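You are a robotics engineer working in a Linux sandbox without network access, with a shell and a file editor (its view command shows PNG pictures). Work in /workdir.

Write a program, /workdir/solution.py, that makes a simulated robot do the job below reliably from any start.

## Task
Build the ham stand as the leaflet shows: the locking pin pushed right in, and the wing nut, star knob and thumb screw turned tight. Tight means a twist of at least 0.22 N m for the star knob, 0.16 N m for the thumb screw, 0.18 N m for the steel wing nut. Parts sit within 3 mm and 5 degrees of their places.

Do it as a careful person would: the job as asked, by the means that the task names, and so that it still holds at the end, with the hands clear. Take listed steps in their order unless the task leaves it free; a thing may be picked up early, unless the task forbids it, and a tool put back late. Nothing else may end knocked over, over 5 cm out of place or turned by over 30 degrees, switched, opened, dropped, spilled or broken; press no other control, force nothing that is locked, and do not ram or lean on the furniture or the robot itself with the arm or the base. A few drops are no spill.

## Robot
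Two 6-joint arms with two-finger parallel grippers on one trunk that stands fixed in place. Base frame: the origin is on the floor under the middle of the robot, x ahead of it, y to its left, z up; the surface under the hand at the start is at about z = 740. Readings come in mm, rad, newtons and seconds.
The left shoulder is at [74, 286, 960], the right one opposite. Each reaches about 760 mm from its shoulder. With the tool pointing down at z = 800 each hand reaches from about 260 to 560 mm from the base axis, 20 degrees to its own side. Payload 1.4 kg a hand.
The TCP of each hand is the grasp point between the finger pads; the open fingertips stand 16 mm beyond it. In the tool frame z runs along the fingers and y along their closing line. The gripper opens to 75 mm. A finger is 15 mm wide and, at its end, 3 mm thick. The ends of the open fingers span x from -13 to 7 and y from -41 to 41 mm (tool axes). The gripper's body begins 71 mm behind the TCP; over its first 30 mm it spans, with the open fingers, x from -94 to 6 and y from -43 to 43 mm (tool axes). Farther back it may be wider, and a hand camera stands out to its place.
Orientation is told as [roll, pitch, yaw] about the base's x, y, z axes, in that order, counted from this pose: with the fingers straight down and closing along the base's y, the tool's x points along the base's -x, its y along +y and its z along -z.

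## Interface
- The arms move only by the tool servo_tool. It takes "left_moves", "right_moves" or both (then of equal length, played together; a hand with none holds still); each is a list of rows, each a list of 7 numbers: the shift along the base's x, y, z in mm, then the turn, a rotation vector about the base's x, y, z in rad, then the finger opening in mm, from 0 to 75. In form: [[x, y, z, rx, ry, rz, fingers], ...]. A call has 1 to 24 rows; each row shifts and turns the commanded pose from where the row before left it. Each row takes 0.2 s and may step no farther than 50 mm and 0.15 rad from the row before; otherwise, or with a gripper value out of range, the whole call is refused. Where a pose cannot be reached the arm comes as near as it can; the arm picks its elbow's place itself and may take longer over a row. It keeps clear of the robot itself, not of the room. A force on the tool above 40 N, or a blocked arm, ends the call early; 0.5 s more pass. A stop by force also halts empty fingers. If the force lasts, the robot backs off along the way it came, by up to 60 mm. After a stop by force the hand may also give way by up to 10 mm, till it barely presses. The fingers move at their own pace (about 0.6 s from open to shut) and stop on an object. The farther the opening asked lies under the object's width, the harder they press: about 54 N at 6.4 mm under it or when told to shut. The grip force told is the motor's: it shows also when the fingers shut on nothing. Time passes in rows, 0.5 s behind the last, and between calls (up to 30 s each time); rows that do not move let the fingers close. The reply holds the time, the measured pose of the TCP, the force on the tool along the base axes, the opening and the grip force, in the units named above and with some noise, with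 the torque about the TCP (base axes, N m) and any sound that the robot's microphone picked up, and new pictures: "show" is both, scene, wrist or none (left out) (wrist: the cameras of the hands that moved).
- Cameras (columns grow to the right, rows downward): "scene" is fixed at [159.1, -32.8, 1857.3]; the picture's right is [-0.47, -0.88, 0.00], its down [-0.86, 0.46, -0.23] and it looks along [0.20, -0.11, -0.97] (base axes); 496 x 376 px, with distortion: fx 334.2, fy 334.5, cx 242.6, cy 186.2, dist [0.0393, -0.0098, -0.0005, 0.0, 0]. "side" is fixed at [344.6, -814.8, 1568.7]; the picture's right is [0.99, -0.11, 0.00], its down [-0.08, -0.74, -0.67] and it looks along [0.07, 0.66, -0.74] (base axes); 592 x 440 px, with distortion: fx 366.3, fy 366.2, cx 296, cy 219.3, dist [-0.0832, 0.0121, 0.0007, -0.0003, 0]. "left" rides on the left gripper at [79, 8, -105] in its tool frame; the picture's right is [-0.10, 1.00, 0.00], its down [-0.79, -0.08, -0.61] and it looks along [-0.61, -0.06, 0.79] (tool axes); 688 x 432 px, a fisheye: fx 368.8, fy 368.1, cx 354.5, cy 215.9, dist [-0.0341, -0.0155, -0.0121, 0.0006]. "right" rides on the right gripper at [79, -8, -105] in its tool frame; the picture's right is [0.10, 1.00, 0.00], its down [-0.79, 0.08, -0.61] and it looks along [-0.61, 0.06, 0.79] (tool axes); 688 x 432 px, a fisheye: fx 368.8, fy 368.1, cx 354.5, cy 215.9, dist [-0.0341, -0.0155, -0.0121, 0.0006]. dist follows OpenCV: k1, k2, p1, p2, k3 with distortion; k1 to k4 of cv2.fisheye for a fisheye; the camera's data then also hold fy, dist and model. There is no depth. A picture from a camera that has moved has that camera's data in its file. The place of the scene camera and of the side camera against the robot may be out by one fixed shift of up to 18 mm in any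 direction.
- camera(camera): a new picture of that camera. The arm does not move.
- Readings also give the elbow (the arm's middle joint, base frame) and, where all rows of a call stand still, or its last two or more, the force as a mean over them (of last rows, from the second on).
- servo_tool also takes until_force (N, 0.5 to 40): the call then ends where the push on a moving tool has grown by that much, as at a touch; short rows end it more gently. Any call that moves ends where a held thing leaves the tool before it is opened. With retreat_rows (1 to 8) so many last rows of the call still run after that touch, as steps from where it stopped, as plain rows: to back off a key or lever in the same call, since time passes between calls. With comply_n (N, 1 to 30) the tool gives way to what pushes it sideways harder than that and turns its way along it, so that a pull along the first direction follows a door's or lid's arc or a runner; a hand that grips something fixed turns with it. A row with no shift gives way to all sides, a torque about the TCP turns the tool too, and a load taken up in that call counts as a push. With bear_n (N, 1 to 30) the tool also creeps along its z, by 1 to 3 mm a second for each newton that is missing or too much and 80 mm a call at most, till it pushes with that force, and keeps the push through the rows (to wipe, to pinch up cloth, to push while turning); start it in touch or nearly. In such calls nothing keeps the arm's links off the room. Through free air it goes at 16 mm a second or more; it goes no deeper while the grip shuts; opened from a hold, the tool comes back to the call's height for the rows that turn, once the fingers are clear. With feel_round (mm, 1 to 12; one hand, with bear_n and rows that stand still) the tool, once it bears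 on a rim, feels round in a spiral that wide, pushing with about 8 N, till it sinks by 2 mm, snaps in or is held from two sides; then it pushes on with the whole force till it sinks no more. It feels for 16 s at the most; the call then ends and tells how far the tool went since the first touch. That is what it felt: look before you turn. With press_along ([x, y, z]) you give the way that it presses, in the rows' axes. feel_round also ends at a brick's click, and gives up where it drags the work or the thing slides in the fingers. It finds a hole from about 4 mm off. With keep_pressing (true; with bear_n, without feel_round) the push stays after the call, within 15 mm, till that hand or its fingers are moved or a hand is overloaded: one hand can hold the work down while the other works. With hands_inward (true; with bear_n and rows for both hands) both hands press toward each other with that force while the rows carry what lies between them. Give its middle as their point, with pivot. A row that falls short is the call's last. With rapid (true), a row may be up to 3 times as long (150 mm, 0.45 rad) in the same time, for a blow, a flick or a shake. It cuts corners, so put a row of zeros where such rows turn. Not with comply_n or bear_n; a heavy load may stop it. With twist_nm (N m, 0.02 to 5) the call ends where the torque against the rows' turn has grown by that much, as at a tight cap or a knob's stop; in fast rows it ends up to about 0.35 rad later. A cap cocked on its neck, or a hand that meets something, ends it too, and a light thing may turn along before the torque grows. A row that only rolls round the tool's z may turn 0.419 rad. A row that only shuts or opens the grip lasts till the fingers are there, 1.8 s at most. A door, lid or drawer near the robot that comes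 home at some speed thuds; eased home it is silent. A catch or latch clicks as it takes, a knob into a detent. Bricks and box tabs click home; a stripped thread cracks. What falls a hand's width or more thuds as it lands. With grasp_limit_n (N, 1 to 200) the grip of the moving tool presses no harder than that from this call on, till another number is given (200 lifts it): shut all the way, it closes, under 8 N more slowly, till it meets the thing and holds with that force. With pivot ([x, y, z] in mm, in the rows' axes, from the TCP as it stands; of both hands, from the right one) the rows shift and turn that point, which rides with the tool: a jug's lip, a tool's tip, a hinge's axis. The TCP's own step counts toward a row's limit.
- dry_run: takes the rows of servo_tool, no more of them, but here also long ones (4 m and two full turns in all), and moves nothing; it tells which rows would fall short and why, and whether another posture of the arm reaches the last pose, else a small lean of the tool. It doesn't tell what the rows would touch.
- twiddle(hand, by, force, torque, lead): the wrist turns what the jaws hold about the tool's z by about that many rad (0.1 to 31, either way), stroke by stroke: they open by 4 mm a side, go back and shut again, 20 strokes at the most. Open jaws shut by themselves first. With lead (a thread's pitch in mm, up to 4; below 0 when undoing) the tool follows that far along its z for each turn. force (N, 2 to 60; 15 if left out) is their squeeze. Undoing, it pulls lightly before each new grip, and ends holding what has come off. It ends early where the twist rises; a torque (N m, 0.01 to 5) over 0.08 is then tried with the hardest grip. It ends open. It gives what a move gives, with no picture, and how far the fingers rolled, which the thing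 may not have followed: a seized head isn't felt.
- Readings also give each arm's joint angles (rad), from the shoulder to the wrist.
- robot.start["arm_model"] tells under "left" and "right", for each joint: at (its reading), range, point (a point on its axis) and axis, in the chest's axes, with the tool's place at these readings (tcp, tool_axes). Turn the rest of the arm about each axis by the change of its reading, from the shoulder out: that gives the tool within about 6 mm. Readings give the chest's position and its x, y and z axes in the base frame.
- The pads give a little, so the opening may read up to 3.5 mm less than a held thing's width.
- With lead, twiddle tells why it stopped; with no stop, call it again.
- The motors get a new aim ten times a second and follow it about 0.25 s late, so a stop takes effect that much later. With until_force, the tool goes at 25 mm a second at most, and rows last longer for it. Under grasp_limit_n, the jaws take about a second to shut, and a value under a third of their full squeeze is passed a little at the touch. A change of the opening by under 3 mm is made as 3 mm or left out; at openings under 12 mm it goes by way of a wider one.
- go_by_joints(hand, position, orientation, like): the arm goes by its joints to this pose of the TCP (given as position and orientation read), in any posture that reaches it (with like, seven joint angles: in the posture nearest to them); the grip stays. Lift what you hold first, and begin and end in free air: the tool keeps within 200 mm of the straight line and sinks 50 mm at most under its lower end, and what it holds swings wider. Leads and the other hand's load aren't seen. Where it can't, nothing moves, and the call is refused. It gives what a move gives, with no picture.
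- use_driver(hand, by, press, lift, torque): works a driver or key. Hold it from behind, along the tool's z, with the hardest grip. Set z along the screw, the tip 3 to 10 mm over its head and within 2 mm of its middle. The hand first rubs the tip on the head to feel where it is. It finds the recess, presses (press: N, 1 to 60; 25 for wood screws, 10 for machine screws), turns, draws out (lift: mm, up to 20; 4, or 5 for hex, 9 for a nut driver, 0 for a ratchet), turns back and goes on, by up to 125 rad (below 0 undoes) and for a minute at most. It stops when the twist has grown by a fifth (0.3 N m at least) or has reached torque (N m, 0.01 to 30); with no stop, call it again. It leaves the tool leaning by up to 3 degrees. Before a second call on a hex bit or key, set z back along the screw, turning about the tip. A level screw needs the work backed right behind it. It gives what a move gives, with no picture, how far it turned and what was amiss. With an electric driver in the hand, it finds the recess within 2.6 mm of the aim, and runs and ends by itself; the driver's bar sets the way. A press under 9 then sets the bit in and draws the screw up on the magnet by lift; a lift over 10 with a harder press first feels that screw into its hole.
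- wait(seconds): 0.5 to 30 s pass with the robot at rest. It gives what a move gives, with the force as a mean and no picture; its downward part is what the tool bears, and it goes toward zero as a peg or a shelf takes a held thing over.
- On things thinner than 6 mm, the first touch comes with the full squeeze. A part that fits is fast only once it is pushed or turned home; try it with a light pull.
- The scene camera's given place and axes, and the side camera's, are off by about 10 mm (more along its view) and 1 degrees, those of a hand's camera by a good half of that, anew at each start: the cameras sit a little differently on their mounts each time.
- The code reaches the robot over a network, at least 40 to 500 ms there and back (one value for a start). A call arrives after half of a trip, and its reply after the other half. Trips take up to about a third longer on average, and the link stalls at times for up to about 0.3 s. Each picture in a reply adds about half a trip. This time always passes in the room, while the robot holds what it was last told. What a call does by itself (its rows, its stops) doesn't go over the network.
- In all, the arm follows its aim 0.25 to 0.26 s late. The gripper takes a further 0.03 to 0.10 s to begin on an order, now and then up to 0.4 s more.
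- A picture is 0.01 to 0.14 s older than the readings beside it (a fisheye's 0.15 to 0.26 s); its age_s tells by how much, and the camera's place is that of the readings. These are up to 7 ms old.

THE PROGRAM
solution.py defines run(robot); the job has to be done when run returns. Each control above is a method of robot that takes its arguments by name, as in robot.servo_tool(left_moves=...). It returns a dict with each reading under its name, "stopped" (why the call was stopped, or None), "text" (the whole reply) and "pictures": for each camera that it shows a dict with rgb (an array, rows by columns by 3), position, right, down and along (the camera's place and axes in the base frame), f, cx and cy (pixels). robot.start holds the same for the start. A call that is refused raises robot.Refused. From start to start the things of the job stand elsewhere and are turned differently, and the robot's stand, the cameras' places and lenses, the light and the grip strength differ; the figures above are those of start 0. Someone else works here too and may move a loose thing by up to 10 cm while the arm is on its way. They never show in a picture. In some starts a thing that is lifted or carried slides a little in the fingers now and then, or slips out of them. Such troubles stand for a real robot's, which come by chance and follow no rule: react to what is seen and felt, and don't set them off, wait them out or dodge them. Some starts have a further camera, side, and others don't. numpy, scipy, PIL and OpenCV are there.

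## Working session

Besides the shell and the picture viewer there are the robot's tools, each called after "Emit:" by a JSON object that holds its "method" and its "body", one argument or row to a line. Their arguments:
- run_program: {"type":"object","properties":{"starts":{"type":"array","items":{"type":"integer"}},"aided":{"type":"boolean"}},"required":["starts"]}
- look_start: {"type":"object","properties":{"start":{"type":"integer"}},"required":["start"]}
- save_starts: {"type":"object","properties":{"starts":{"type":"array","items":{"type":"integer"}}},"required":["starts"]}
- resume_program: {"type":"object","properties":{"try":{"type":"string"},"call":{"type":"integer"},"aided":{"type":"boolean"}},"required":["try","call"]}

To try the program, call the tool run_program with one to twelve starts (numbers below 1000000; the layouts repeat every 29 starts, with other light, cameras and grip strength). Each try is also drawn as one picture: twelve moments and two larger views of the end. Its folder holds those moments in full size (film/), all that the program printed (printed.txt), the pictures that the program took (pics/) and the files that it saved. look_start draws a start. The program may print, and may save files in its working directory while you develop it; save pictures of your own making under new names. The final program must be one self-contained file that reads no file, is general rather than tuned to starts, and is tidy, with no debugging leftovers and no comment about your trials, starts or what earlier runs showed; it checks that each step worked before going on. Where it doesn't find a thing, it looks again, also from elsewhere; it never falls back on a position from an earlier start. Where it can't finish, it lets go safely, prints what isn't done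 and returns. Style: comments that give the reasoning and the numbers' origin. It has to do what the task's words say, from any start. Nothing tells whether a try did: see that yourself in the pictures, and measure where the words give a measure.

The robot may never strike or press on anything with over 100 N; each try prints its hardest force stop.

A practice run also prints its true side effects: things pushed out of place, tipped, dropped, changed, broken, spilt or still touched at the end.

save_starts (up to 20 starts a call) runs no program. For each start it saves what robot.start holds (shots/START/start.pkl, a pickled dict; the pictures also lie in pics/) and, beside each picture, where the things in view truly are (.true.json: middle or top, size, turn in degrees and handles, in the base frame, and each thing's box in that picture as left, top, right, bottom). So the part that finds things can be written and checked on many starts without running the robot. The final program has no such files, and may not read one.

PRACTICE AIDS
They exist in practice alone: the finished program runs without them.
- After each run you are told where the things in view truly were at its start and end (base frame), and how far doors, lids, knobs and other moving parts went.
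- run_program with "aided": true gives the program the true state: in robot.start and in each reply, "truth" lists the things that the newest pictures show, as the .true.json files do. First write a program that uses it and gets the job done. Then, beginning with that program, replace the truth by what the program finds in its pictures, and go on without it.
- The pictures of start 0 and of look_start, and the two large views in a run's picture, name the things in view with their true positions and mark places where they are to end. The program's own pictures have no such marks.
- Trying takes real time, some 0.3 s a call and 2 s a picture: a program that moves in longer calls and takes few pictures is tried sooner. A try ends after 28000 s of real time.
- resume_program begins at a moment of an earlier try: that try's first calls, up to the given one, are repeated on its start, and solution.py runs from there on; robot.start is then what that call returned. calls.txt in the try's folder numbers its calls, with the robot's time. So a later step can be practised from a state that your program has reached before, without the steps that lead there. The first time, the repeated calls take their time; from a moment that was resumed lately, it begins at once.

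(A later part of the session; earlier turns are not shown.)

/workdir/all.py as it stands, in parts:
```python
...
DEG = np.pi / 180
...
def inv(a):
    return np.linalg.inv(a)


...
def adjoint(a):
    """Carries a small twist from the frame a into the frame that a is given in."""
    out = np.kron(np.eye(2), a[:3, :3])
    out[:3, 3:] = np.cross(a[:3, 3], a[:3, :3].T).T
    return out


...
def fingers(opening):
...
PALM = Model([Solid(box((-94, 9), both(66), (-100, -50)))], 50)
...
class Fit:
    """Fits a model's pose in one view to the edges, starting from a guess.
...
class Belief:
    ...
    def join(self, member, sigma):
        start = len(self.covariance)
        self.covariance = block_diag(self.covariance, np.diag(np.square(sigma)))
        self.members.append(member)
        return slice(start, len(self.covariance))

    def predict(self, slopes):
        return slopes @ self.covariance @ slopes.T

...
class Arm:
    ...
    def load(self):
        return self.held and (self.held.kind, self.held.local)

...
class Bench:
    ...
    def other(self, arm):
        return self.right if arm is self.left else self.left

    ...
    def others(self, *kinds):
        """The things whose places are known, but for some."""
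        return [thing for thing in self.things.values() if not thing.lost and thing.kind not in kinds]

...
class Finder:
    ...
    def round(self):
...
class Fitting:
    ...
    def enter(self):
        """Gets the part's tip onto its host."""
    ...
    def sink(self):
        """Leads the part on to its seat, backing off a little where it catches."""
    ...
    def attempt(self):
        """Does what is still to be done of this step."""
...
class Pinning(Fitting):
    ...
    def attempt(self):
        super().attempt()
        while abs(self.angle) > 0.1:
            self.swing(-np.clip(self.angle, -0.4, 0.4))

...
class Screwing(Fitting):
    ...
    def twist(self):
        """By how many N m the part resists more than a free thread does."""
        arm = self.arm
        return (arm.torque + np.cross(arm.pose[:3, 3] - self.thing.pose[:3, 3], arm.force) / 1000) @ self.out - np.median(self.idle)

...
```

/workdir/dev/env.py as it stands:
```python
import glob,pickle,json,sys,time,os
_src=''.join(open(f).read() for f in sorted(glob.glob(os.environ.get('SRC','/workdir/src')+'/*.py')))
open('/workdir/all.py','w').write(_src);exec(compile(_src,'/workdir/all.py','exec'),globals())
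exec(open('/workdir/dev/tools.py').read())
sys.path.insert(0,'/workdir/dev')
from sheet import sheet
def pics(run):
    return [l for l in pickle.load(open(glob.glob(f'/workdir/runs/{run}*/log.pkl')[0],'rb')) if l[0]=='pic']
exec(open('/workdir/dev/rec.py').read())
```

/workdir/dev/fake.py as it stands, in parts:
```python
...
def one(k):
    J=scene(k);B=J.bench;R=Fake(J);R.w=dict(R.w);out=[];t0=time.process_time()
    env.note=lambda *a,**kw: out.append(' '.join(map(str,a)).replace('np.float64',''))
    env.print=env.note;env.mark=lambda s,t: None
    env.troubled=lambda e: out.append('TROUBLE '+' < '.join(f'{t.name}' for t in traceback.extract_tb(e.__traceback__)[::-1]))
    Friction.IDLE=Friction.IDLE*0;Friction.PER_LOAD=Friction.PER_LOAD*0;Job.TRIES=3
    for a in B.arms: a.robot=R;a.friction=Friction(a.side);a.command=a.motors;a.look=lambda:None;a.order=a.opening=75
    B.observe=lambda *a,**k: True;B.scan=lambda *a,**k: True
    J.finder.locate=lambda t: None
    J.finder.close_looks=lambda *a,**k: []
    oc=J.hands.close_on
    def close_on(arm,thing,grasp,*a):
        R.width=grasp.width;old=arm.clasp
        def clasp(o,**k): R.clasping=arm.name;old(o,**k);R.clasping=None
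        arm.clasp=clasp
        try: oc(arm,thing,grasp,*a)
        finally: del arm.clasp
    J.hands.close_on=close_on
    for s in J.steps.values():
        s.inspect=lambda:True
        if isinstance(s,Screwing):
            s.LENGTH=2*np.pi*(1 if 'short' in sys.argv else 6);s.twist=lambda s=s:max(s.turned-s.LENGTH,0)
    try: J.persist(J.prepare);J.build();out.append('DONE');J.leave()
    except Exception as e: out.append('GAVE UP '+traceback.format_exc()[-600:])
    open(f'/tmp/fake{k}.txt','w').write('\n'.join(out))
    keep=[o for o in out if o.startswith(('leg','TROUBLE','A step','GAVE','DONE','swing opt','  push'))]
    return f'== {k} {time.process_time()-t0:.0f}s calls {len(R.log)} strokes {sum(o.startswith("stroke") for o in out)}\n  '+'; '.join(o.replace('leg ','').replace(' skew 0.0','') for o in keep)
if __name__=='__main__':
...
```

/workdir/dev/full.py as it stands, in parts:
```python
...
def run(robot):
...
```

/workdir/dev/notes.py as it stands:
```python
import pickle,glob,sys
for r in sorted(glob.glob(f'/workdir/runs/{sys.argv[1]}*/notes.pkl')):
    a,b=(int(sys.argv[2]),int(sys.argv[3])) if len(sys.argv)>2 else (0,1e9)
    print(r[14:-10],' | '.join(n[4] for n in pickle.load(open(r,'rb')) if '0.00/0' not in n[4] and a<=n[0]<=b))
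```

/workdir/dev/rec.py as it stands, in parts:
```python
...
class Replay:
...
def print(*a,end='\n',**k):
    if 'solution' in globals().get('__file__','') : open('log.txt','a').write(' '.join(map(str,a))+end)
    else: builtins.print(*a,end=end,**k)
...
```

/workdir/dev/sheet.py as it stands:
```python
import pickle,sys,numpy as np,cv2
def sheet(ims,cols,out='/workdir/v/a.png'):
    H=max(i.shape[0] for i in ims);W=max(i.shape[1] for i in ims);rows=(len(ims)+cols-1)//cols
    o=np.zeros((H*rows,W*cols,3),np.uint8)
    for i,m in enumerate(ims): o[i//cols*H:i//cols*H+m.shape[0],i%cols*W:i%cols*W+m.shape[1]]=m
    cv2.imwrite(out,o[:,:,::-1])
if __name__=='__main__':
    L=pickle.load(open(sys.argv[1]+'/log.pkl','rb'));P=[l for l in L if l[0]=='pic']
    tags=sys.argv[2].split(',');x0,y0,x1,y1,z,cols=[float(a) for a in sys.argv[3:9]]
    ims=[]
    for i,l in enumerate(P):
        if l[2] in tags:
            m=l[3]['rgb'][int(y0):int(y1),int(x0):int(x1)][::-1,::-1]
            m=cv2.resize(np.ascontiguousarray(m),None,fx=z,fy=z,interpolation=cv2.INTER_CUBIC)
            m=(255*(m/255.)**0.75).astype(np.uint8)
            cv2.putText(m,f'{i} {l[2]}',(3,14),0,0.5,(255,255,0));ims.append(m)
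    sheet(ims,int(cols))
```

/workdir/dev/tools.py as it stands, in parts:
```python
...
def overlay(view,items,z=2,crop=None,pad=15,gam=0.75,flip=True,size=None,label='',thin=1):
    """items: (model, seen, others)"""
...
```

```bash
cd /workdir; for k in 44 46 51; do echo "=== $k"; cut -c1-150 runs/066_start$k/log.txt | grep  '^leg\|TROUBLE\|^enter\|^swing\|^  swing\|^  push\|TIGHT\|^calls\|^recover\|^prepare thumb\|^back' | sed 's/ in board.*//' | tr '\n' ';' | sed 's/np.float64//g; s/skew 0.0 //g' ; echo; done; grep -h '^prepare' runs/066_start39/log.txt
```

```text
=== 44
prepare thumb screw 1.1;leg spiked rest 2.6 right w 3 direct;enter 0 6.6 1.0 spiked rest;leg wing nut 15.5 left w 36 spot;leg wing nut 7.1 right w 36 direct;enter 0 6.6 0.9 wing nut;recover right [ 0.004  0.007 -0.031  0.02   0.006  0.008];recover left [ 0.005 -0.023  0.032 -0.024  0.01   0.001];leg upright 3.4 left w 30 spot;leg upright 0.2 left w 30 direct;recover right [-0.004  0.015 -0.026  0.02  -0.005 -0.008];enter 0 0.9 2.1 upright;enter 1 0.7 2.9 upright;enter 2 1.1 5.7 upright;enter 3 4.5 1.8 upright;swing options [((inf), 0), ((inf), 8), ((inf), 14), ((11.9), 20)];  swing 3.5 2.5 [ 6.9  3.7 -1.8] [-0.1  1.5  2.4  0.9 -0.4  0.2];  swing 7.0 2.5 [ 6.   4.6 -0.8] [-0.1  1.4  3.1  1.1 -0.7  0.3];  swing 10.3 2.5 [ 6.5  4.3 -3.3] [-0.3  1.8  3.3  1.1 -0.6  0.4];  swing 13.6 2.5 [ 6.5  3.7 -3.2] [-0.5  2.2  3.8  1.1 -0.6  0.5];  swing 17.0 2.5 [ 6.   3.2 -2.9] [-0.7  2.6  3.8  1.4 -0.6  0.3];  swing 19.3 2.5 [ 5.7  3.7 -1.4] [-1.1  3.6  4.2  1.4 -0.6  0.4];leg locking pin 1.3 left w 7.6 direct;enter 0 11.3 1.5 locking pin;recover left [-0.004 -0.029  0.016 -0.027  0.006 -0.001];  push 32.9 15.1 [ 5.7 -0.1 -0.2];  push 15.1 1.4 [5.1 0.5 0.5];  push 1.4 1.2 [5.6 1.  0.5];[767] TROUBLE the locking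 pin is not home attempt < attempt < persist;  swing -3.5 2.5 [-8.4  2.3  3. ] [-0.7  2.7 -0.7  0.3  0.4  0.3];  swing -6.8 2.5 [-8.6  2.6  2.6] [-0.8  3.9 -1.   0.3  0.5  0.4];  swing -10.3 2.5 [-9.6  2.   2.6] [-0.8  5.8 -0.6  0.7  0.5  1. ];  swing -14.1 2.5 [-8.8  3.2  2. ] [-0.5  6.9 -0.7  0.9  0.5  1.3];  swing -18.1 2.5 [-9.8  4.8  2.5] [ 0.   9.3 -1.4  1.   0.4  1.7];  swing -19.2 2.5 [-10.    5.2   3.5] [ 0.2  9.1 -1.   1.   0.2  1.6];recover left [ 0.003 -0.006 -0.009 -0.005  0.001  0.001];leg wooden arm 4.9 right w 40 handover;recover right [ 0.005 -0.021  0.03  -0.013  0.009  0.01 ];enter 0 -16.4 4.6 wooden arm;enter 1 -2.3 1.9 wooden arm;enter 2 7.3 2.6 wooden arm;leg star knob 2.2 left w 37.6 direct;enter 0 -0.8 7.7 star knob;enter 1 6.3 3.9 star knob;recover left [-0.002  0.01  -0.035  0.016  0.001 -0.008];recover left [ 0.     0.006 -0.033  0.022  0.005  0.007];recover left [ 0.001  0.012 -0.036  0.038  0.005  0.021];recover left [-0.001  0.007 -0.028  0.013  0.001  0.006];back off [-0.143];stroke left 115 lean 75 op 34.2 5.76 [-0.2  0.1] -0.00 -0.02 -0.08 -0.06 -0.02 -0.05 -0.03 0.05 0.13 0.17 0.25 0.30 0.35 0.41 34.2 TIGHT;leg hoof ring 0.2 left w 22 direct;enter 0 6.6 1.5 hoof ring;leg thumb screw 4.4 left w 34 direct;enter 0 -0.0 1.9 thumb screw;enter 1 4.3 0.4 thumb screw;recover left [-0.005 -0.016  0.025 -0.015 -0.005 -0.005];recover left [ 0.006  0.005 -0.031  0.029  0.015  0.014];stroke right 92 lean 75 op 32.8 5.82 [0.1 1.1] -0.00 0.01 -0.00 0.03 0.14 0.17 0.17 0.15 0.25 0.20 0.23 0.28 32.8 TIGHT;calls 1702 pics 0 real 3494 robot 2383 clock 4182.1;
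=== 46
prepare thumb screw 1.3;leg spiked rest 0.8 left w 40 direct;enter 0 8.0 1.5 spiked rest;leg wing nut 5.5 left w 36 handover;[125] TROUBLE the wing nut is not where it was close_on < take < fetch < bring < fit < attempt < persist;leg wing nut 4.8 left w 36 skew 0.21 spot;leg wing nut 0.4 left w 36 direct;enter 0 -0.1 3.9 wing nut;enter 1 7.7 0.5 wing nut;recover right [ 0.    -0.029  0.041 -0.028  0.006 -0.007];stroke right 34 lean 30 op 2.4 6.06 [-0.  0.] 0.21 0.26 0.29 0.32 2.4 TIGHT;leg upright 1.1 left w 30 direct;enter 0 9.6 2.6 upright;swing options [((1.8), 0)];leg locking pin 2.0 left w 21.6 direct;recover left [-0.007  0.018 -0.028  0.025 -0.006 -0.005];enter 0 5.9 0.8 locking pin;leg wooden arm 4.9 right w 40 skew 0.21 spot;leg wooden arm 1.2 right w 40 direct;enter 0 12.6 0.2 wooden arm;leg star knob 0.4 right w 37.6 direct;enter 0 0.2 4.3 star knob;enter 1 7.3 1.6 star knob;recover right [ 0.001  0.007 -0.027  0.016 -0.004 -0.012];leg hoof ring 0.3 left w 22 direct;enter 0 7.8 1.6 hoof ring;leg thumb screw 4.5 left w 7.3 handover;recover left [-0.005  0.01  -0.028  0.034 -0.007 -0.028];enter 0 -1.0 1.9 thumb screw;enter 1 9.1 2.7 thumb screw;stroke right 92 lean 75 op 32.9 5.84 [0.  1.1] 0.01 -0.03 -0.01 -0.02 -0.01 0.00 0.07 0.16 0.19 0.24 0.24 32.9 TIGHT;calls 1604 pics 0 real 3381 robot 2281 clock 4067.7;
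=== 51
prepare thumb screw 1.1;leg spiked rest 1.7 left w 40 direct;enter 0 -0.3 6.7 spiked rest;enter 1 7.6 1.0 spiked rest;leg wing nut 7.1 left w 36 spot;leg wing nut 4.6 left w 36 spot;leg wing nut 0.7 left w 36 direct;enter 0 -0.6 2.6 wing nut;enter 1 5.8 0.8 wing nut;stroke right 183 lean 0 op 34.6 2.17 [3.6 0.2] 0.23 0.57 34.6 TIGHT;recover left [ 0.002 -0.021  0.029 -0.003 -0.004 -0.009];leg upright 0.2 left w 30 direct;enter 0 10.0 0.7 upright;swing options [((9.5), 0), ((11.3), 8), ((inf), -8), ((11.5), 14)];leg locking pin 4.1 right w 7.6 spot;leg locking pin 1.3 right w 7.6 direct;enter 0 8.7 1.8 locking pin;  push 34.5 18.7 [ 4.5  0.8 -0.9];  push 18.7 0.9 [ 4.   0.6 -0.4];  push 0.9 -0.3 [ 4.7  0.  -1.1];  push -0.3 -1.1 [0.2 1.  0. ];leg wooden arm 4.9 right w 40 handover;enter 0 14.4 0.3 wooden arm;leg star knob 1.2 right w 37.6 direct;enter 0 4.9 2.7 star knob;stroke left 57 lean 60 op 34.0 5.94 [0. 0.] -0.02 0.04 0.06 0.11 0.18 0.21 0.25 0.34 34.0 TIGHT;recover left [-0.008 -0.026  0.032 -0.021 -0.004 -0.011];leg hoof ring 0.1 left w 22 direct;enter 0 6.4 0.4 hoof ring;leg thumb screw 2.6 left w 34 direct;enter 0 14.6 0.8 thumb screw;stroke right 92 lean 60 op 32.7 5.79 [0.3 0. ] -0.06 -0.02 -0.01 0.04 0.04 0.18 0.18 0.24 0.25 32.7 TIGHT;calls 1460 pics 0 real 3327 robot 2261 clock 3996.9;
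prepare spiked rest 1.1
prepare wing nut 1.3
prepare upright 1.2
prepare locking pin 0.6
prepare wooden arm 0.8
prepare star knob 0.6
prepare hoof ring 0.8
prepare thumb screw inf
```

```bash
cd /workdir; export OMP_NUM_THREADS=1; python dev/show.py 066_start31 full 132 135 138 && cp v/a.png v/b.png; python dev/show.py 066_start36 full 57 62; cp v/a.png v/c.png;  python dev/show.py 066_start43 full 89 92
```

```text
(no output)
```

View /workdir/v/b.png

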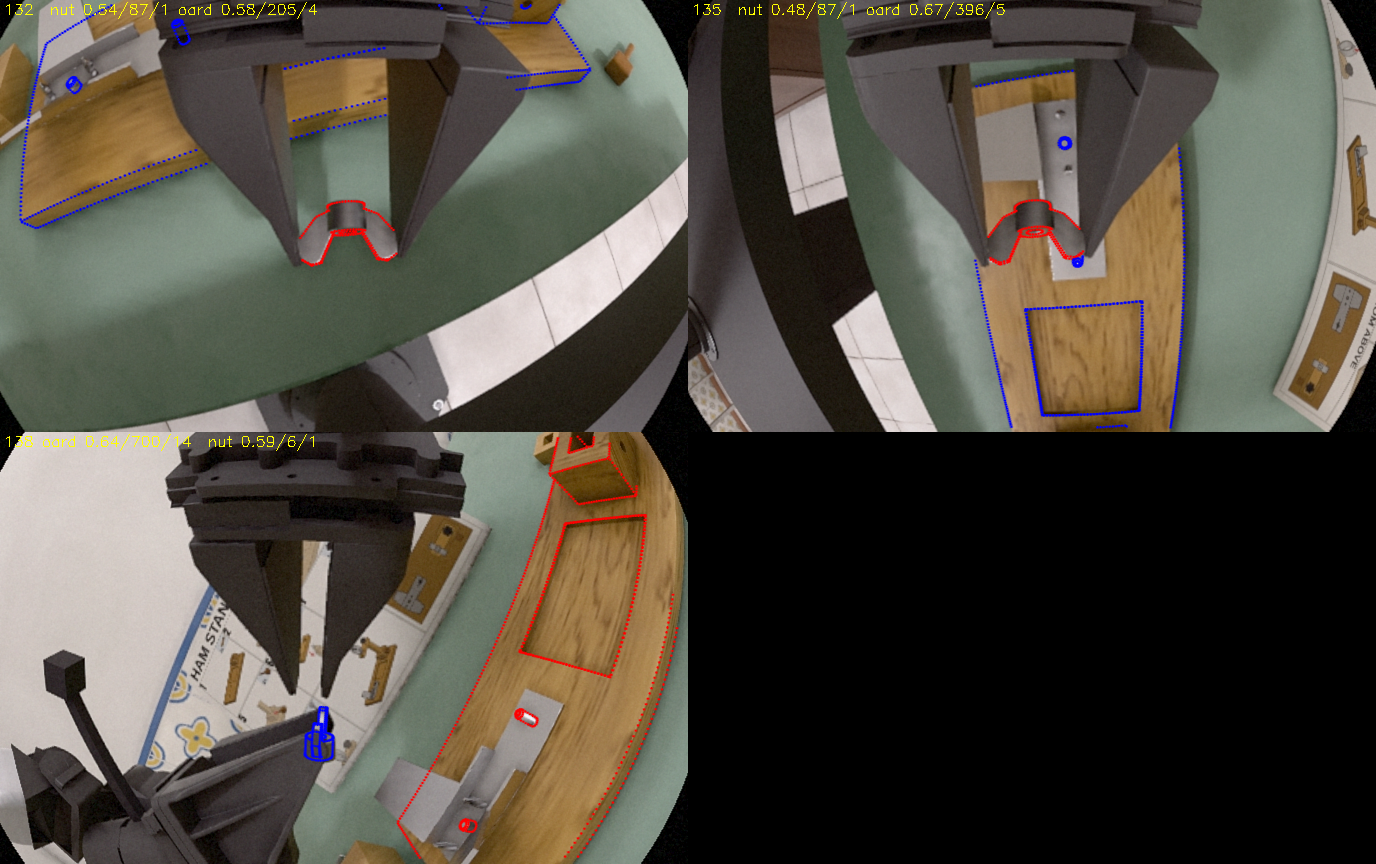

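View /workdir/v/a.png

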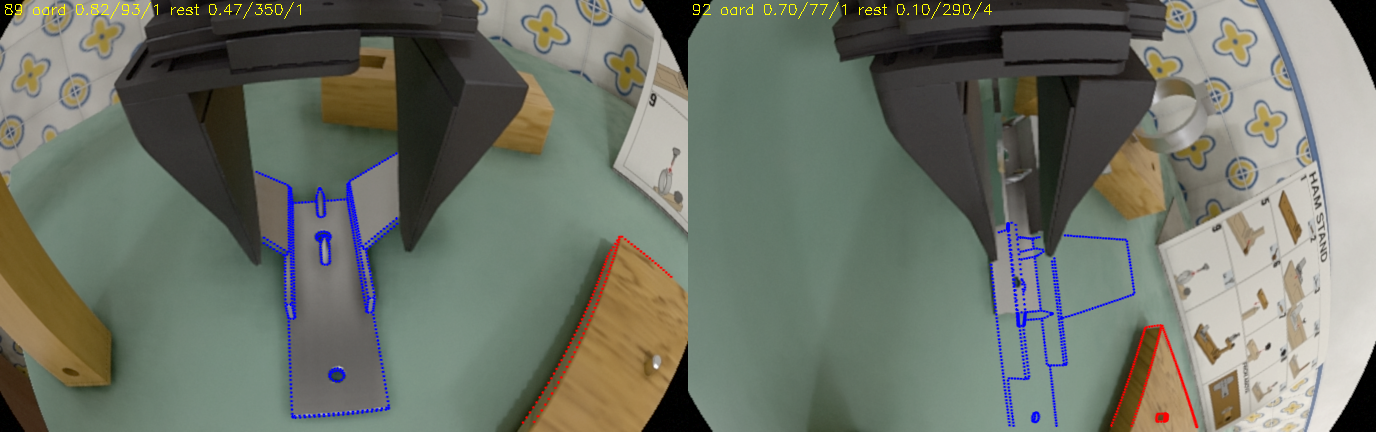

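```bash
cd /workdir; cat dev/w10.py; echo ----; cat dev/w13.py; echo ----; cat dev/tools.py
```

```text
# replay from a checkpoint, printing joint commands
from env import *
run,tag,first,stop=sys.argv[1],sys.argv[2],int(sys.argv[3]),int(sys.argv[4])
R=Replay(run);W=load(f'/workdir/runs/{run}/ck_{tag}.pkl',R);R.log=R.all[:W.ckcall+1];R.all=R.all[:stop]
step=W.steps[W.done];o=Arm.follow;said=[]
def follow(s,path,*a,**k):
    m0,c0,j0=s.motors,s.command,s.joints;r=o(s,path,*a,**k)
    if s is step.arm and len(R.log)>first:
        if not said: said.append(1);a=s;print(a.joints,gravity(a.side,a.joints),'lag+',a.friction.lag(a.motors,1).round(3),'lag-',a.friction.lag(a.motors,-1).round(3));print(a.levers(apply(step.thing.local,step.joint.tip)).round(), a.pose.round(2),a.errors.reshape(4,6))
        f=lambda v:' '.join(f'{x*1000:4.0f}' for x in v)
        print(len(R.log)-1,f'{len(path):2d}','want',f(path[-1]-j0),'| got',f(s.joints-j0),'| cmd-mot',f(s.command-s.motors),s.force.round(),np.round(step.offset(),1))
    return r
Arm.follow=follow
try:
    if 'hover' in tag: step.enter();step.sink()
    else: step.attempt()
except EndOfLog: pass
----
from env import *
for f in sorted(glob.glob('/workdir/runs/065_start*/ck_*.pkl')):
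    J=load(f,None)
    m=[abs(a.friction.state[:,0]).max() for a in J.bench.arms]
    if max(m)>.015: print(f[18:],*[(a.friction.state[:,0]*1000).round().astype(int) for a in J.bench.arms])
----
import glob,pickle,json,sys,time,os
np.set_printoptions(precision=3,suppress=True,linewidth=200)
def overlay(view,items,z=2,crop=None,pad=15,gam=0.75,flip=True,size=None,label='',thin=1):
    """items: (model, seen, others)"""
    P=[Edges(view,m,s,o,2).pixels[::thin] for m,s,o in items]
    A=np.vstack(P+[np.zeros((0,2))])
    if crop is None:
        if len(A)==0: crop=(0,0,688,432)
        else: crop=(*np.maximum(A.min(0)-pad,0).astype(int),*np.minimum(A.max(0)+pad,view.size).astype(int))
    x0,y0,x1,y1=crop
    if size: z=min(size[0]/(x1-x0),size[1]/(y1-y0))
    m=cv2.resize(view.rgb[y0:y1,x0:x1],None,fx=z,fy=z,interpolation=cv2.INTER_CUBIC)
    m=(255*(m/255.)**gam).astype(np.uint8)
    for k,p in enumerate(P):
        for u,v in (p-[x0,y0]+0.5)*z-0.5:
            cv2.circle(m,(int(u*8),int(v*8)),5,[(255,0,0),(0,0,255),(255,0,255),(0,255,255),(255,255,0)][k%5],-1,cv2.LINE_AA,3)
    if flip: m=np.ascontiguousarray(m[::-1,::-1])
    cv2.putText(m,str(label),(3,14),0,0.5,(255,255,0))
    return m
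def rectify(view,S,xr,yr,z=8,grid=5,label=''):
    "plane z=0 of the frame S (in camera)"
    u,v=np.meshgrid(np.arange(xr[0],xr[1],1/z),np.arange(yr[1],yr[0],-1/z))
    px=view.project(apply(S,np.dstack([u,v,0*u]))).astype(np.float32)
    m=cv2.remap(view.rgb,px[...,0],px[...,1],cv2.INTER_CUBIC);m=(255*(m/255.)**.7).astype(np.uint8)
    for x in range(int(np.ceil(xr[0]/grid))*grid,xr[1],grid):
        for y in range(int(np.ceil(yr[0]/grid))*grid,yr[1],grid):
            cv2.circle(m,(int((x-xr[0])*z),int((yr[1]-y)*z)),1,(255,0,0) if x==0 or y==0 else (0,0,255),-1)
    cv2.putText(m,str(label),(3,14),0,0.5,(255,255,0));return m
```

```bash
cd /workdir; export OMP_NUM_THREADS=1; cat > dev/x1.py <<'EOF'
# x1.py RUN tag stop : replay, fitting the other hand's fingers in each picture (observer only)
from env import *
import env
out=[]
def one(run,tag,stop):
    R=Replay(run);J=load(f'/workdir/runs/{run}/ck_{tag}.pkl',R);R.log=R.all[:J.ckcall+1];R.all=R.all[:stop+1];B=J.bench
    step=list(J.steps.values())[J.done];env.note=lambda *a,**k:None
    scan=B.scan
    def scan2(arm,view,wanted):
        r=scan(arm,view,wanted);o=B.other(arm)
        seen=inv(arm.camera.pose)@o.pose
        slopes=o.slopes()-adjoint(inv(o.pose)@arm.camera.pose)@arm.camera.slopes()
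        prior=B.belief.predict(slopes)+np.diag([.3,.3,.3,.003,.003,.003])**2
        m=fingers(round(o.opening,1));back=inv(arm.camera.pose)
        scr=[(x,back@arm.pose,.8) for x in (fingers(round(2*arm.opening)/2),PALM)]+[(PALM,seen,2)]+[(t.model,back@t.pose,.5) for t in B.others()]
        f=Fit(view,m,seen,prior,scr)
        if f.count>20:
            print(run,len(R.log)-1,arm.name,f'{f.support:.2f}/{f.count:.0f}/{f.surprise:.0f}',f.twist[:3].round(1),(f.twist[3:]/DEG).round(1),'prior',np.sqrt(np.diag(prior))[:3].round(1),'post',np.sqrt(np.diag(f.covariance))[:3].round(1))
            out.append(overlay(view,[(m,f.seen,scr)],size=(460,330),label=f'{run[-2:]} {len(R.log)-1} {f.support:.2f}'))
        return r
    B.scan=scan2
    try:
        if 'hover' in tag: step.enter();step.sink()
        else: step.attempt()
    except (EndOfLog,Trouble): pass
a=sys.argv[1:]
while a: one('066_start'+a[0],a[1],int(a[2]));a=a[3:]
sheet(out[:12],3)
EOF
SRC=old/src_066 python dev/x1.py 31 begin1 138 34 begin1 137 30 hover1 228 39 hover1 300
```

```text
066_start31 138 right 0.64/75/2 [-0.3 -0.1 -0.2] [-0.   0.  -0.4] prior [0.5 0.6 0.6] post [0.2 0.5 0.2]
066_start34 135 right 0.60/26/1 [-1.1 -0.   0.8] [ 0. -0.  0.] prior [1.3 1.  1.1] post [0.6 1.  0.7]
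066_start34 137 left 0.33/115/1 [-0.4  0.2 -0. ] [-0.1  0.2  0.1] prior [0.6 0.7 0.6] post [0.3 0.6 0.2]
066_start30 174 left 0.57/35/5 [ 0.3  1.2 -1.3] [-0.   0.1  0.2] prior [1.5 1.2 0.9] post [0.9 0.9 0.6]
066_start30 175 right 0.58/46/4 [-0.   0.4 -0.6] [ 0.1 -0.1  0.3] prior [0.4 0.4 0.5] post [0.2 0.4 0.4]
066_start30 180 left 0.15/29/0 [ 0.2 -0.2 -0.1] [ 0. -0. -0.] prior [0.5 0.5 0.7] post [0.4 0.4 0.6]
066_start30 181 right 0.54/37/2 [-0.2  0.3 -0.4] [ 0.1 -0.   0.2] prior [0.4 0.4 0.5] post [0.2 0.4 0.4]
066_start30 184 left 0.23/32/1 [ 0.2  0.1 -0.5] [ 0. -0.  0.] prior [0.5 0.4 0.5] post [0.3 0.3 0.3]
066_start30 185 right 0.51/41/4 [-0.   0.4 -0.5] [ 0.1 -0.1  0.3] prior [0.4 0.4 0.5] post [0.2 0.3 0.4]
066_start30 192 left 0.16/29/0 [ 0.2  0.  -0.3] [ 0. -0.  0.] prior [0.5 0.5 0.6] post [0.4 0.4 0.4]
066_start30 193 right 0.55/35/1 [-0.3  0.1 -0.2] [ 0.  -0.   0.1] prior [0.4 0.4 0.5] post [0.2 0.4 0.4]
066_start30 196 left 0.21/31/0 [ 0.1  0.  -0.2] [ 0.  0. -0.] prior [0.5 0.4 0.5] post [0.3 0.3 0.3]
066_start30 197 right 0.52/40/2 [-0.1  0.2 -0.3] [ 0.  -0.1  0.2] prior [0.4 0.4 0.5] post [0.2 0.3 0.4]
066_start30 204 left 0.55/20/3 [-0.4  0.6 -0.1] [0.  0.  0.1] prior [0.5 0.4 0.6] post [0.4 0.3 0.5]
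066_start30 205 right 0.66/29/1 [-0.2  0.9 -0.9] [-0.1  0.1  0.1] prior [2.  1.5 1.4] post [0.2 0.6 0.7]
066_start30 211 right 0.52/61/4 [-0.6  0.2 -0.3] [-0.1 -0.  -0.2] prior [0.5 0.5 0.5] post [0.3 0.5 0.2]
066_start30 219 right 0.49/64/9 [-1.1  0.3  0.1] [ 0.   0.  -0.2] prior [0.5 0.5 0.5] post [0.3 0.5 0.2]
066_start30 222 right 0.49/65/8 [-1.   0.3  0.1] [ 0.   0.1 -0.1] prior [0.5 0.5 0.5] post [0.3 0.5 0.3]
066_start39 272 left 0.39/37/1 [-0.5  1.1  0. ] [-0.1 -0.   0. ] prior [1.1 1.3 1. ] post [1.  0.3 0.7]
066_start39 273 right 0.50/47/8 [-0.8  2.3 -1.4] [-0.2 -0.2  0.2] prior [0.9 1.4 1.2] post [0.1 0.8 0.6]
066_start39 278 left 0.43/29/1 [ 0.3 -0.  -0.4] [-0.1 -0.  -0.1] prior [0.7 0.5 0.7] post [0.6 0.2 0.5]
066_start39 279 right 0.53/41/5 [-0.5  0.3 -0.7] [ 0.  -0.  -0.1] prior [0.4 0.4 0.5] post [0.2 0.4 0.3]
066_start39 282 left 0.35/38/0 [-0.  -0.2  0.1] [-0.1 -0.  -0.1] prior [0.5 0.4 0.5] post [0.4 0.2 0.3]
066_start39 283 right 0.40/60/5 [ 0.6  0.3 -0.7] [ 0.  -0.1  0. ] prior [0.4 0.4 0.5] post [0.2 0.4 0.3]
066_start39 291 left 0.50/33/1 [ 0.3 -0.3 -0.4] [-0.1 -0.  -0.1] prior [0.6 0.4 0.6] post [0.4 0.1 0.3]
066_start39 292 right 0.56/44/4 [-0.5  0.2 -0.6] [ 0.   0.  -0.1] prior [0.4 0.4 0.5] post [0.2 0.4 0.3]
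066_start39 295 left 0.41/36/2 [ 0.  -0.6  0.1] [-0.1 -0.  -0.1] prior [0.5 0.4 0.5] post [0.4 0.1 0.3]
066_start39 296 right 0.60/55/9 [-1.   0.2 -0.5] [ 0.  -0.   0.1] prior [0.4 0.4 0.5] post [0.1 0.4 0.3]
log ends/differs at 301 servo_tool
```

View /workdir/v/a.png

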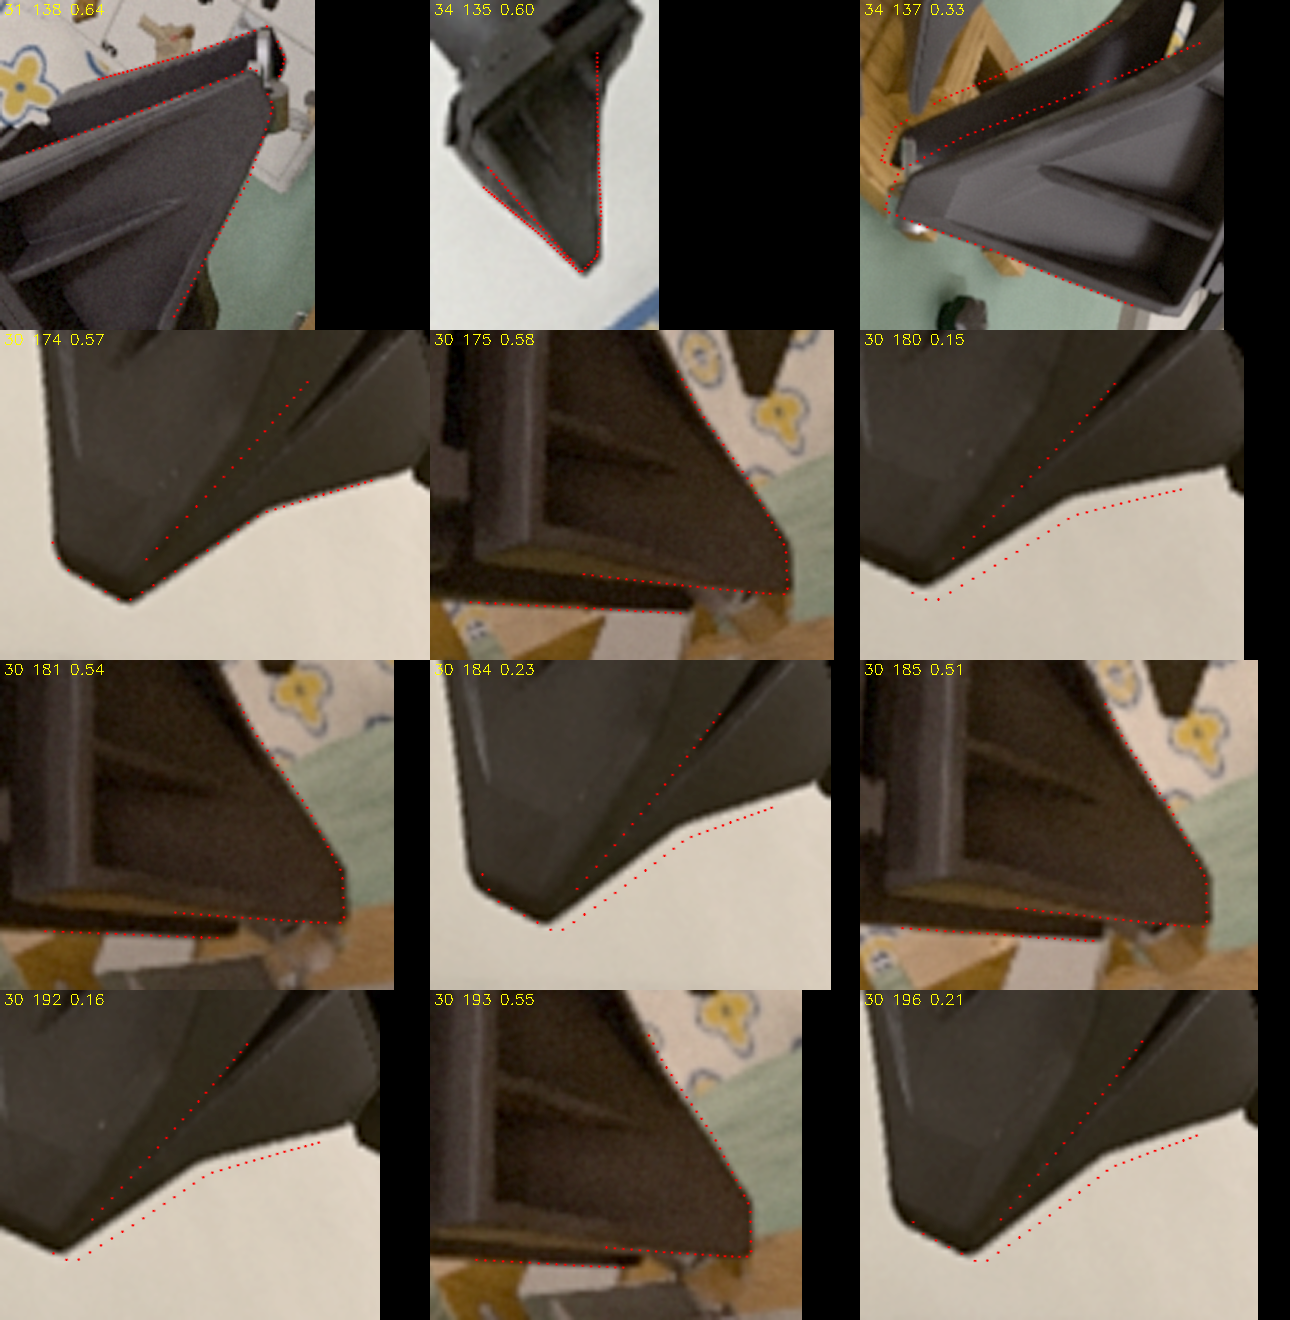

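```bash
cd /workdir; export OMP_NUM_THREADS=1; cat > dev/x2.py <<'EOF'
# x2.py RUN name a b: changes of a thing's truth
from env import *
for run in sorted(glob.glob(f'/workdir/runs/{sys.argv[1]}/rec.pkl')):
    log=pickle.load(open(run,'rb'));last=None;out=[]
    a,b=(int(sys.argv[3]),int(sys.argv[4])) if len(sys.argv)>3 else (0,10**9)
    for i,(n,kw,r) in enumerate(log[:b]):
        for t in r.get('truth',[]):
            if sys.argv[2] in t['name'] and i>=a:
                v=np.r_[t['centre'],t['yaw'],t['tilt']]
                if last is None or abs(v-last).max()>1.5: out.append(f"{i}:{v[0]:.0f},{v[1]:.0f},{v[2]:.0f} y{v[3]:.0f} t{v[4]:.0f} f{t['foot_top_z'][0]:.0f}-{t['foot_top_z'][1]:.0f}");last=v
    print(run[14:-8],' | '.join(out))
EOF
for k in 31 34 43 48 36 30; do python dev/x2.py 066_start$k nut 100 290; done; python dev/x2.py 066_start51 nut 100 250;python dev/x2.py 066_start46 nut 100 220; python - <<'EOF'
import pickle
log=pickle.load(open('/workdir/runs/066_start34/rec.pkl','rb'))
for n,kw,r in log[150:175]:
    for t in r.get('truth',[]):
        if 'nut' in t['name']: last=t
print(last)
EOF
python dev/notes.py 066_start34 150 175
```

```text
066_start31 100:238,-30,747 y-108 t90 f740-754 | 131:239,-31,790 y-108 t90 f783-798 | 133:386,64,891 y-11 t63 f876-906 | 134:388,67,894 y-10 t63 f878-909 | 141:344,304,796 y-1 t86 f788-805 | 143:347,308,758 y-1 t87 f750-766 | 145:345,305,748 y-1 t88 f740-755 | 147:342,305,747 y-1 t90 f735-759 | 174:339,314,751 y-33 t61 f736-766 | 176:334,307,746 y-45 t116 f735-757 | 213:335,307,747 y-45 t113 f736-759 | 214:336,307,792 y-45 t113 f780-804 | 216:340,32,1046 y-61 t74 f1025-1068 | 225:290,423,791 y-130 t94 f783-800 | 227:289,424,757 y-131 t94 f748-766 | 228:291,425,756 y-131 t95 f747-764 | 229:290,424,747 y-131 t95 f738-756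 | 231:292,426,747 y-131 t90 f735-759 | 256:292,426,792 y-131 t90 f780-804 | 258:361,-26,979 y-101 t90 f960-998 | 259:346,-60,996 y-94 t86 f976-1016 | 266:266,74,789 y-159 t95 f779-800 | 268:268,73,755 y-159 t93 f745-766 | 269:267,75,747 y-158 t93 f737-757 | 271:268,75,747 y-158 t90 f735-759
066_start34 100:334,-4,747 y-168 t90 f740-754 | 131:336,-4,747 y-168 t90 f740-755 | 132:336,-4,792 y-168 t90 f785-800 | 134:349,-82,867 y153 t77 f848-886 | 139:575,-416,912 y72 t71 f901-923 | 140:508,-397,793 y81 t86 f785-801 | 142:499,-400,753 y82 t90 f745-761 | 143:502,-400,754 y81 t89 f746-762 | 144:504,-401,754 y81 t89 f746-762 | 145:509,-402,748 y82 t87 f740-756 | 147:509,-399,747 y82 t90 f735-759 | 174:511,-390,753 y83 t55 f732-773 | 176:518,-392,747 y110 t90 f735-759 | 204:521,-392,794 y110 t89 f782-806 | 206:338,-234,800 y17 t93 f789-812 | 207:372,-163,754 y6 t102 f737-771 | 208:377,-166,748 y4 t93 f735-761
066_start43 100:359,63,747 y-102 t90 f740-754 | 184:361,64,794 y-103 t90 f787-802 | 186:300,29,1002 y-133 t72 f981-1024 | 192:300,30,1004 y-133 t72 f982-1025 | 194:380,-173,792 y-56 t92 f784-800 | 196:378,-172,756 y-55 t94 f747-764 | 197:381,-173,755 y-55 t94 f747-764 | 198:381,-172,748 y-56 t94 f739-756 | 200:383,-173,747 y-56 t90 f735-759 | 224:383,-173,790 y-56 t90 f777-802 | 226:415,8,983 y-165 t56 f964-1002 | 227:416,13,998 y-170 t52 f979-1016 | 234:352,-111,827 y-46 t102 f811-844 | 235:359,-184,792 y12 t89 f780-804 | 237:358,-185,757 y13 t94 f745-769 | 238:360,-184,756 y13 t94 f744-768 | 240:360,-185,747 y13 t94 f735-759 | 242:360,-184,747 y12 t90 f735-759
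066_start48 100:192,-62,747 y74 t90 f740-754 | 189:193,-60,747 y74 t90 f740-755 | 190:193,-60,785 y74 t90 f777-792 | 192:311,73,918 y158 t49 f905-930 | 193:324,115,792 y-107 t88 f784-800 | 195:326,111,755 y-108 t90 f746-763 | 196:327,114,755 y-108 t90 f746-763 | 197:329,118,747 y-107 t90 f739-755 | 199:329,120,747 y-108 t90 f735-759 | 217:328,118,784 y-108 t90 f772-796 | 219:356,-81,886 y-117 t56 f872-901 | 227:338,-446,801 y-84 t89 f791-812 | 228:311,-477,791 y-78 t87 f780-803 | 230:310,-482,761 y-78 t88 f749-773 | 231:314,-480,759 y-78 t90 f747-770 | 232:313,-482,758 y-78 t89 f747-770 | 233:310,-481,747 y-78 t88 f736-759 | 235:310,-480,747 y-79 t90 f735-759 | 265:310,-478,747 y-79 t90 f736-758 | 266:311,-479,792 y-80 t90 f781-803 | 268:393,6,1099 y-136 t75 f1080-1117 | 269:365,49,995 y-140 t57 f979-1011 | 276:436,-431,882 y-100 t123 f866-897 | 277:283,-473,794 y-68 t89 f783-804 | 279:287,-476,755 y-68 t89 f745-766 | 280:287,-479,748 y-67 t89 f737-758
066_start36 100:318,-50,747 y-105 t90 f740-754 | 148:318,-49,792 y-106 t90 f784-799 | 150:326,-8,906 y-99 t70 f886-926 | 159:355,-435,793 y-117 t94 f784-803 | 161:350,-435,754 y-117 t91 f745-763 | 162:353,-437,754 y-117 t92 f745-764 | 163:353,-435,747 y-117 t91 f738-756 | 165:352,-437,747 y-117 t90 f735-759 | 187:350,-437,791 y-116 t89 f779-802 | 189:350,-68,1030 y-179 t57 f1011-1049 | 190:331,-100,889 y-179 t60 f876-903 | 197:335,-306,791 y-164 t93 f780-803 | 199:333,-304,752 y-164 t92 f741-763 | 200:335,-303,752 y-165 t92 f741-764 | 201:338,-305,755 y-164 t92 f744-767 | 203:340,-305,747 y-164 t93 f735-759 | 205:340,-305,747 y-165 t90 f735-759 | 248:337,-307,747 y-157 t90 f737-757 | 249:343,-299,790 y-157 t88 f779-801 | 251:310,-365,791 y112 t95 f782-800 | 253:306,-369,759 y109 t92 f751-768 | 254:309,-370,758 y109 t92 f749-766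 | 256:306,-369,747 y109 t92 f739-755 | 258:305,-367,747 y109 t90 f735-759 | 274:299,-370,749 y111 t92 f737-760 | 275:297,-372,784 y112 t92 f773-795 | 277:517,-308,838 y76 t24 f821-854 | 278:489,-147,804 y90 t1 f792-815 | 283:488,-147,799 y90 t1 f788-810 | 284:488,-147,797 y90 t1 f786-808 | 285:489,-146,795 y90 t2 f783-806 | 286:486,-148,790 y90 t1 f779-801 | 287:486,-148,786 y90 t1 f775-797
066_start30 100:373,-13,747 y-46 t90 f740-754 | 167:380,-14,747 y-42 t91 f739-755 | 168:384,-16,783 y-44 t75 f772-793 | 170:540,-5,858 y52 t34 f838-877 | 171:561,28,803 y92 t13 f791-816 | 173:562,30,802 y93 t14 f790-815 | 176:560,31,797 y93 t13 f785-810 | 177:562,29,793 y93 t13 f781-806 | 180:564,28,792 y93 t14 f780-805 | 182:565,26,804 y93 t14 f792-817 | 183:563,31,803 y93 t13 f791-815 | 186:563,29,798 y93 t13 f785-810 | 187:563,31,797 y94 t13 f784-809 | 189:565,30,792 y93 t13 f780-805 | 190:559,30,793 y93 t13 f780-805 | 194:561,29,801 y93 t13 f789-813 | 195:561,32,802 y94 t14 f790-814 | 198:558,32,795 y94 t12 f783-807 | 199:559,34,796 y94 t13 f783-808 | 201:561,31,794 y94 t13 f782-806 | 202:565,28,791 y93 t13 f779-803 | 203:566,28,787 y93 t13 f775-799 | 206:569,25,801 y93 t13 f788-813 | 207:561,31,800 y93 t19 f788-813 | 208:562,30,803 y93 t19 f791-816 | 212:566,32,800 y93 t17 f787-812 | 213:565,32,798 y94 t17 f786-811 | 215:563,34,794 y94 t16 f781-806 | 216:564,33,792 y94 t16 f779-804 | 217:565,33,789 y94 t16 f777-802 | 220:566,30,786 y94 t16 f774-798 | 225:570,29,778 y96 t0 f767-788 | 239:570,31,778 y96 t1 f767-789 | 240:558,21,778 y-1 t2 f767-790 | 241:556,21,779 y-1 t1 f768-790 | 247:563,20,780 y-1 t32 f761-799 | 248:563,19,780 y-2 t34 f760-799 | 249:564,18,779 y-8 t43 f758-801 | 255:565,24,779 y-4 t44 f758-800 | 256:559,17,778 y13 t0 f767-788
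066_start51 100:294,-6,747 y116 t90 f740-754 | 156:293,-5,790 y116 t90 f782-797 | 158:338,287,795 y-178 t87 f787-803 | 160:334,287,757 y-178 t87 f749-765 | 161:336,289,755 y-178 t87 f747-763 | 162:336,289,748 y-178 t88 f740-756 | 164:334,288,747 y-178 t90 f735-759 | 178:333,285,748 y-178 t90 f737-759 | 179:337,286,790 y-179 t90 f779-801 | 181:446,347,790 y111 t31 f771-808 | 182:483,389,799 y110 t0 f788-810 | 184:480,389,761 y111 t1 f750-772 | 185:480,389,759 y111 t1 f748-769 | 186:482,389,751 y111 t1 f740-762 | 199:483,389,796 y111 t0 f785-806 | 201:575,77,908 y99 t13 f894-922 | 202:429,-87,802 y92 t5 f790-813 | 203:434,-87,799 y92 t4 f788-811 | 204:432,-86,799 y92 t5 f788-810 | 208:433,-82,795 y92 t0 f785-806 | 210:435,-87,799 y93 t2 f788-810 | 211:432,-84,794 y93 t1 f783-806 | 212:433,-85,792 y93 t1 f781-803 | 217:432,-84,798 y92 t0 f787-808 | 218:428,-85,799 y93 t5 f788-811 | 219:430,-85,801 y93 t4 f789-812 | 222:432,-85,793 y93 t5 f782-805 | 224:433,-86,796 y94 t5 f785-808 | 225:435,-88,792 y94 t5 f780-803 | 226:430,-84,791 y94 t5 f779-802 | 227:430,-84,786 y94 t5 f775-797 | 239:430,-85,784 y94 t0 f773-794
066_start46 100:357,91,747 y173 t90 f740-754 | 119:357,92,792 y173 t90 f785-800 | 121:295,48,884 y-68 t70 f869-900 | 122:315,30,951 y-16 t48 f936-966 | 127:365,233,791 y-38 t95 f783-799 | 129:360,236,758 y-38 t95 f749-766 | 130:363,235,755 y-39 t96 f747-764 | 132:362,234,747 y-39 t95 f739-755 | 134:360,236,747 y-39 t90 f735-759 | 165:356,242,748 y-38 t90 f740-756 | 166:352,245,787 y-38 t90 f779-795 | 168:385,72,797 y14 t2 f785-808 | 169:383,69,799 y14 t3 f787-810 | 171:380,73,761 y15 t3 f750-772 | 172:384,73,760 y16 t4 f748-771 | 173:382,71,751 y14 t4 f740-763 | 175:383,70,751 y15 t0 f740-761 | 186:384,71,751 y15 t3 f739-763 | 187:379,74,793 y15 t3 f782-805 | 189:511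,43,801 y85 t4 f790-813 | 193:513,43,800 y85 t4 f789-811 | 194:512,44,797 y84 t4 f786-808 | 195:511,44,793 y85 t4 f782-805 | 196:511,42,793 y85 t4 f782-805 | 201:509,42,798 y85 t5 f787-810 | 202:510,44,799 y85 t5 f787-810 | 205:511,42,793 y86 t0 f782-804 | 206:514,44,798 y87 t1 f787-809 | 210:513,47,792 y86 t1 f781-803 | 211:509,46,789 y86 t1 f778-800 | 212:510,45,784 y86 t0 f773-794
{'name': 'steel wing nut', 'centre': [511.0, -390.0, 753.0], 'size': [36.0, 14.0, 21.0], 'yaw': 83.0, 'tilt': 55, 'foot_top_z': [732.0, 773.0]}
066_start34 l153:oard 0.60/346/2 d1.5/0.1 | r157:oard 0.58/500/1 d1.3/0.1 | l157:oard 0.60/346/1 d1.2/0.2 | l157:oard 0.60/346/0 d0.1/0.0 | l157:oard 0.32/364/0 d0.3/0.1 | r157:oard 0.58/500/1 d2.1/0.1 | r157:oard 0.58/500/0 d0.4/0.0 | r157:oard 0.27/538/1 d0.6/0.1 | r159:oard 0.58/54/2 d2.6/0.2 | r162:oard 0.78/10/3 d2.8/0.3 | r162: nut 0.41/82/2 d1.9/4.7 | r162: nut 0.41/82/0 d1.2/0.5 | r162: nut 0.26/80/1 d2.5/1.1 | r162: nut 0.26/81/1 d1.7/0.5 | r164:oard 0.71/114/2 d3.0/0.3 | r164: nut 0.41/75/2 d1.3/1.2 | r164: nut 0.45/75/1 d1.2/3.4 | r169:oard 0.74/84/1 d1.4/0.1 | r169: nut 0.44/86/1 d1.2/1.0 | r169: nut 0.47/89/2 d1.4/2.8
```

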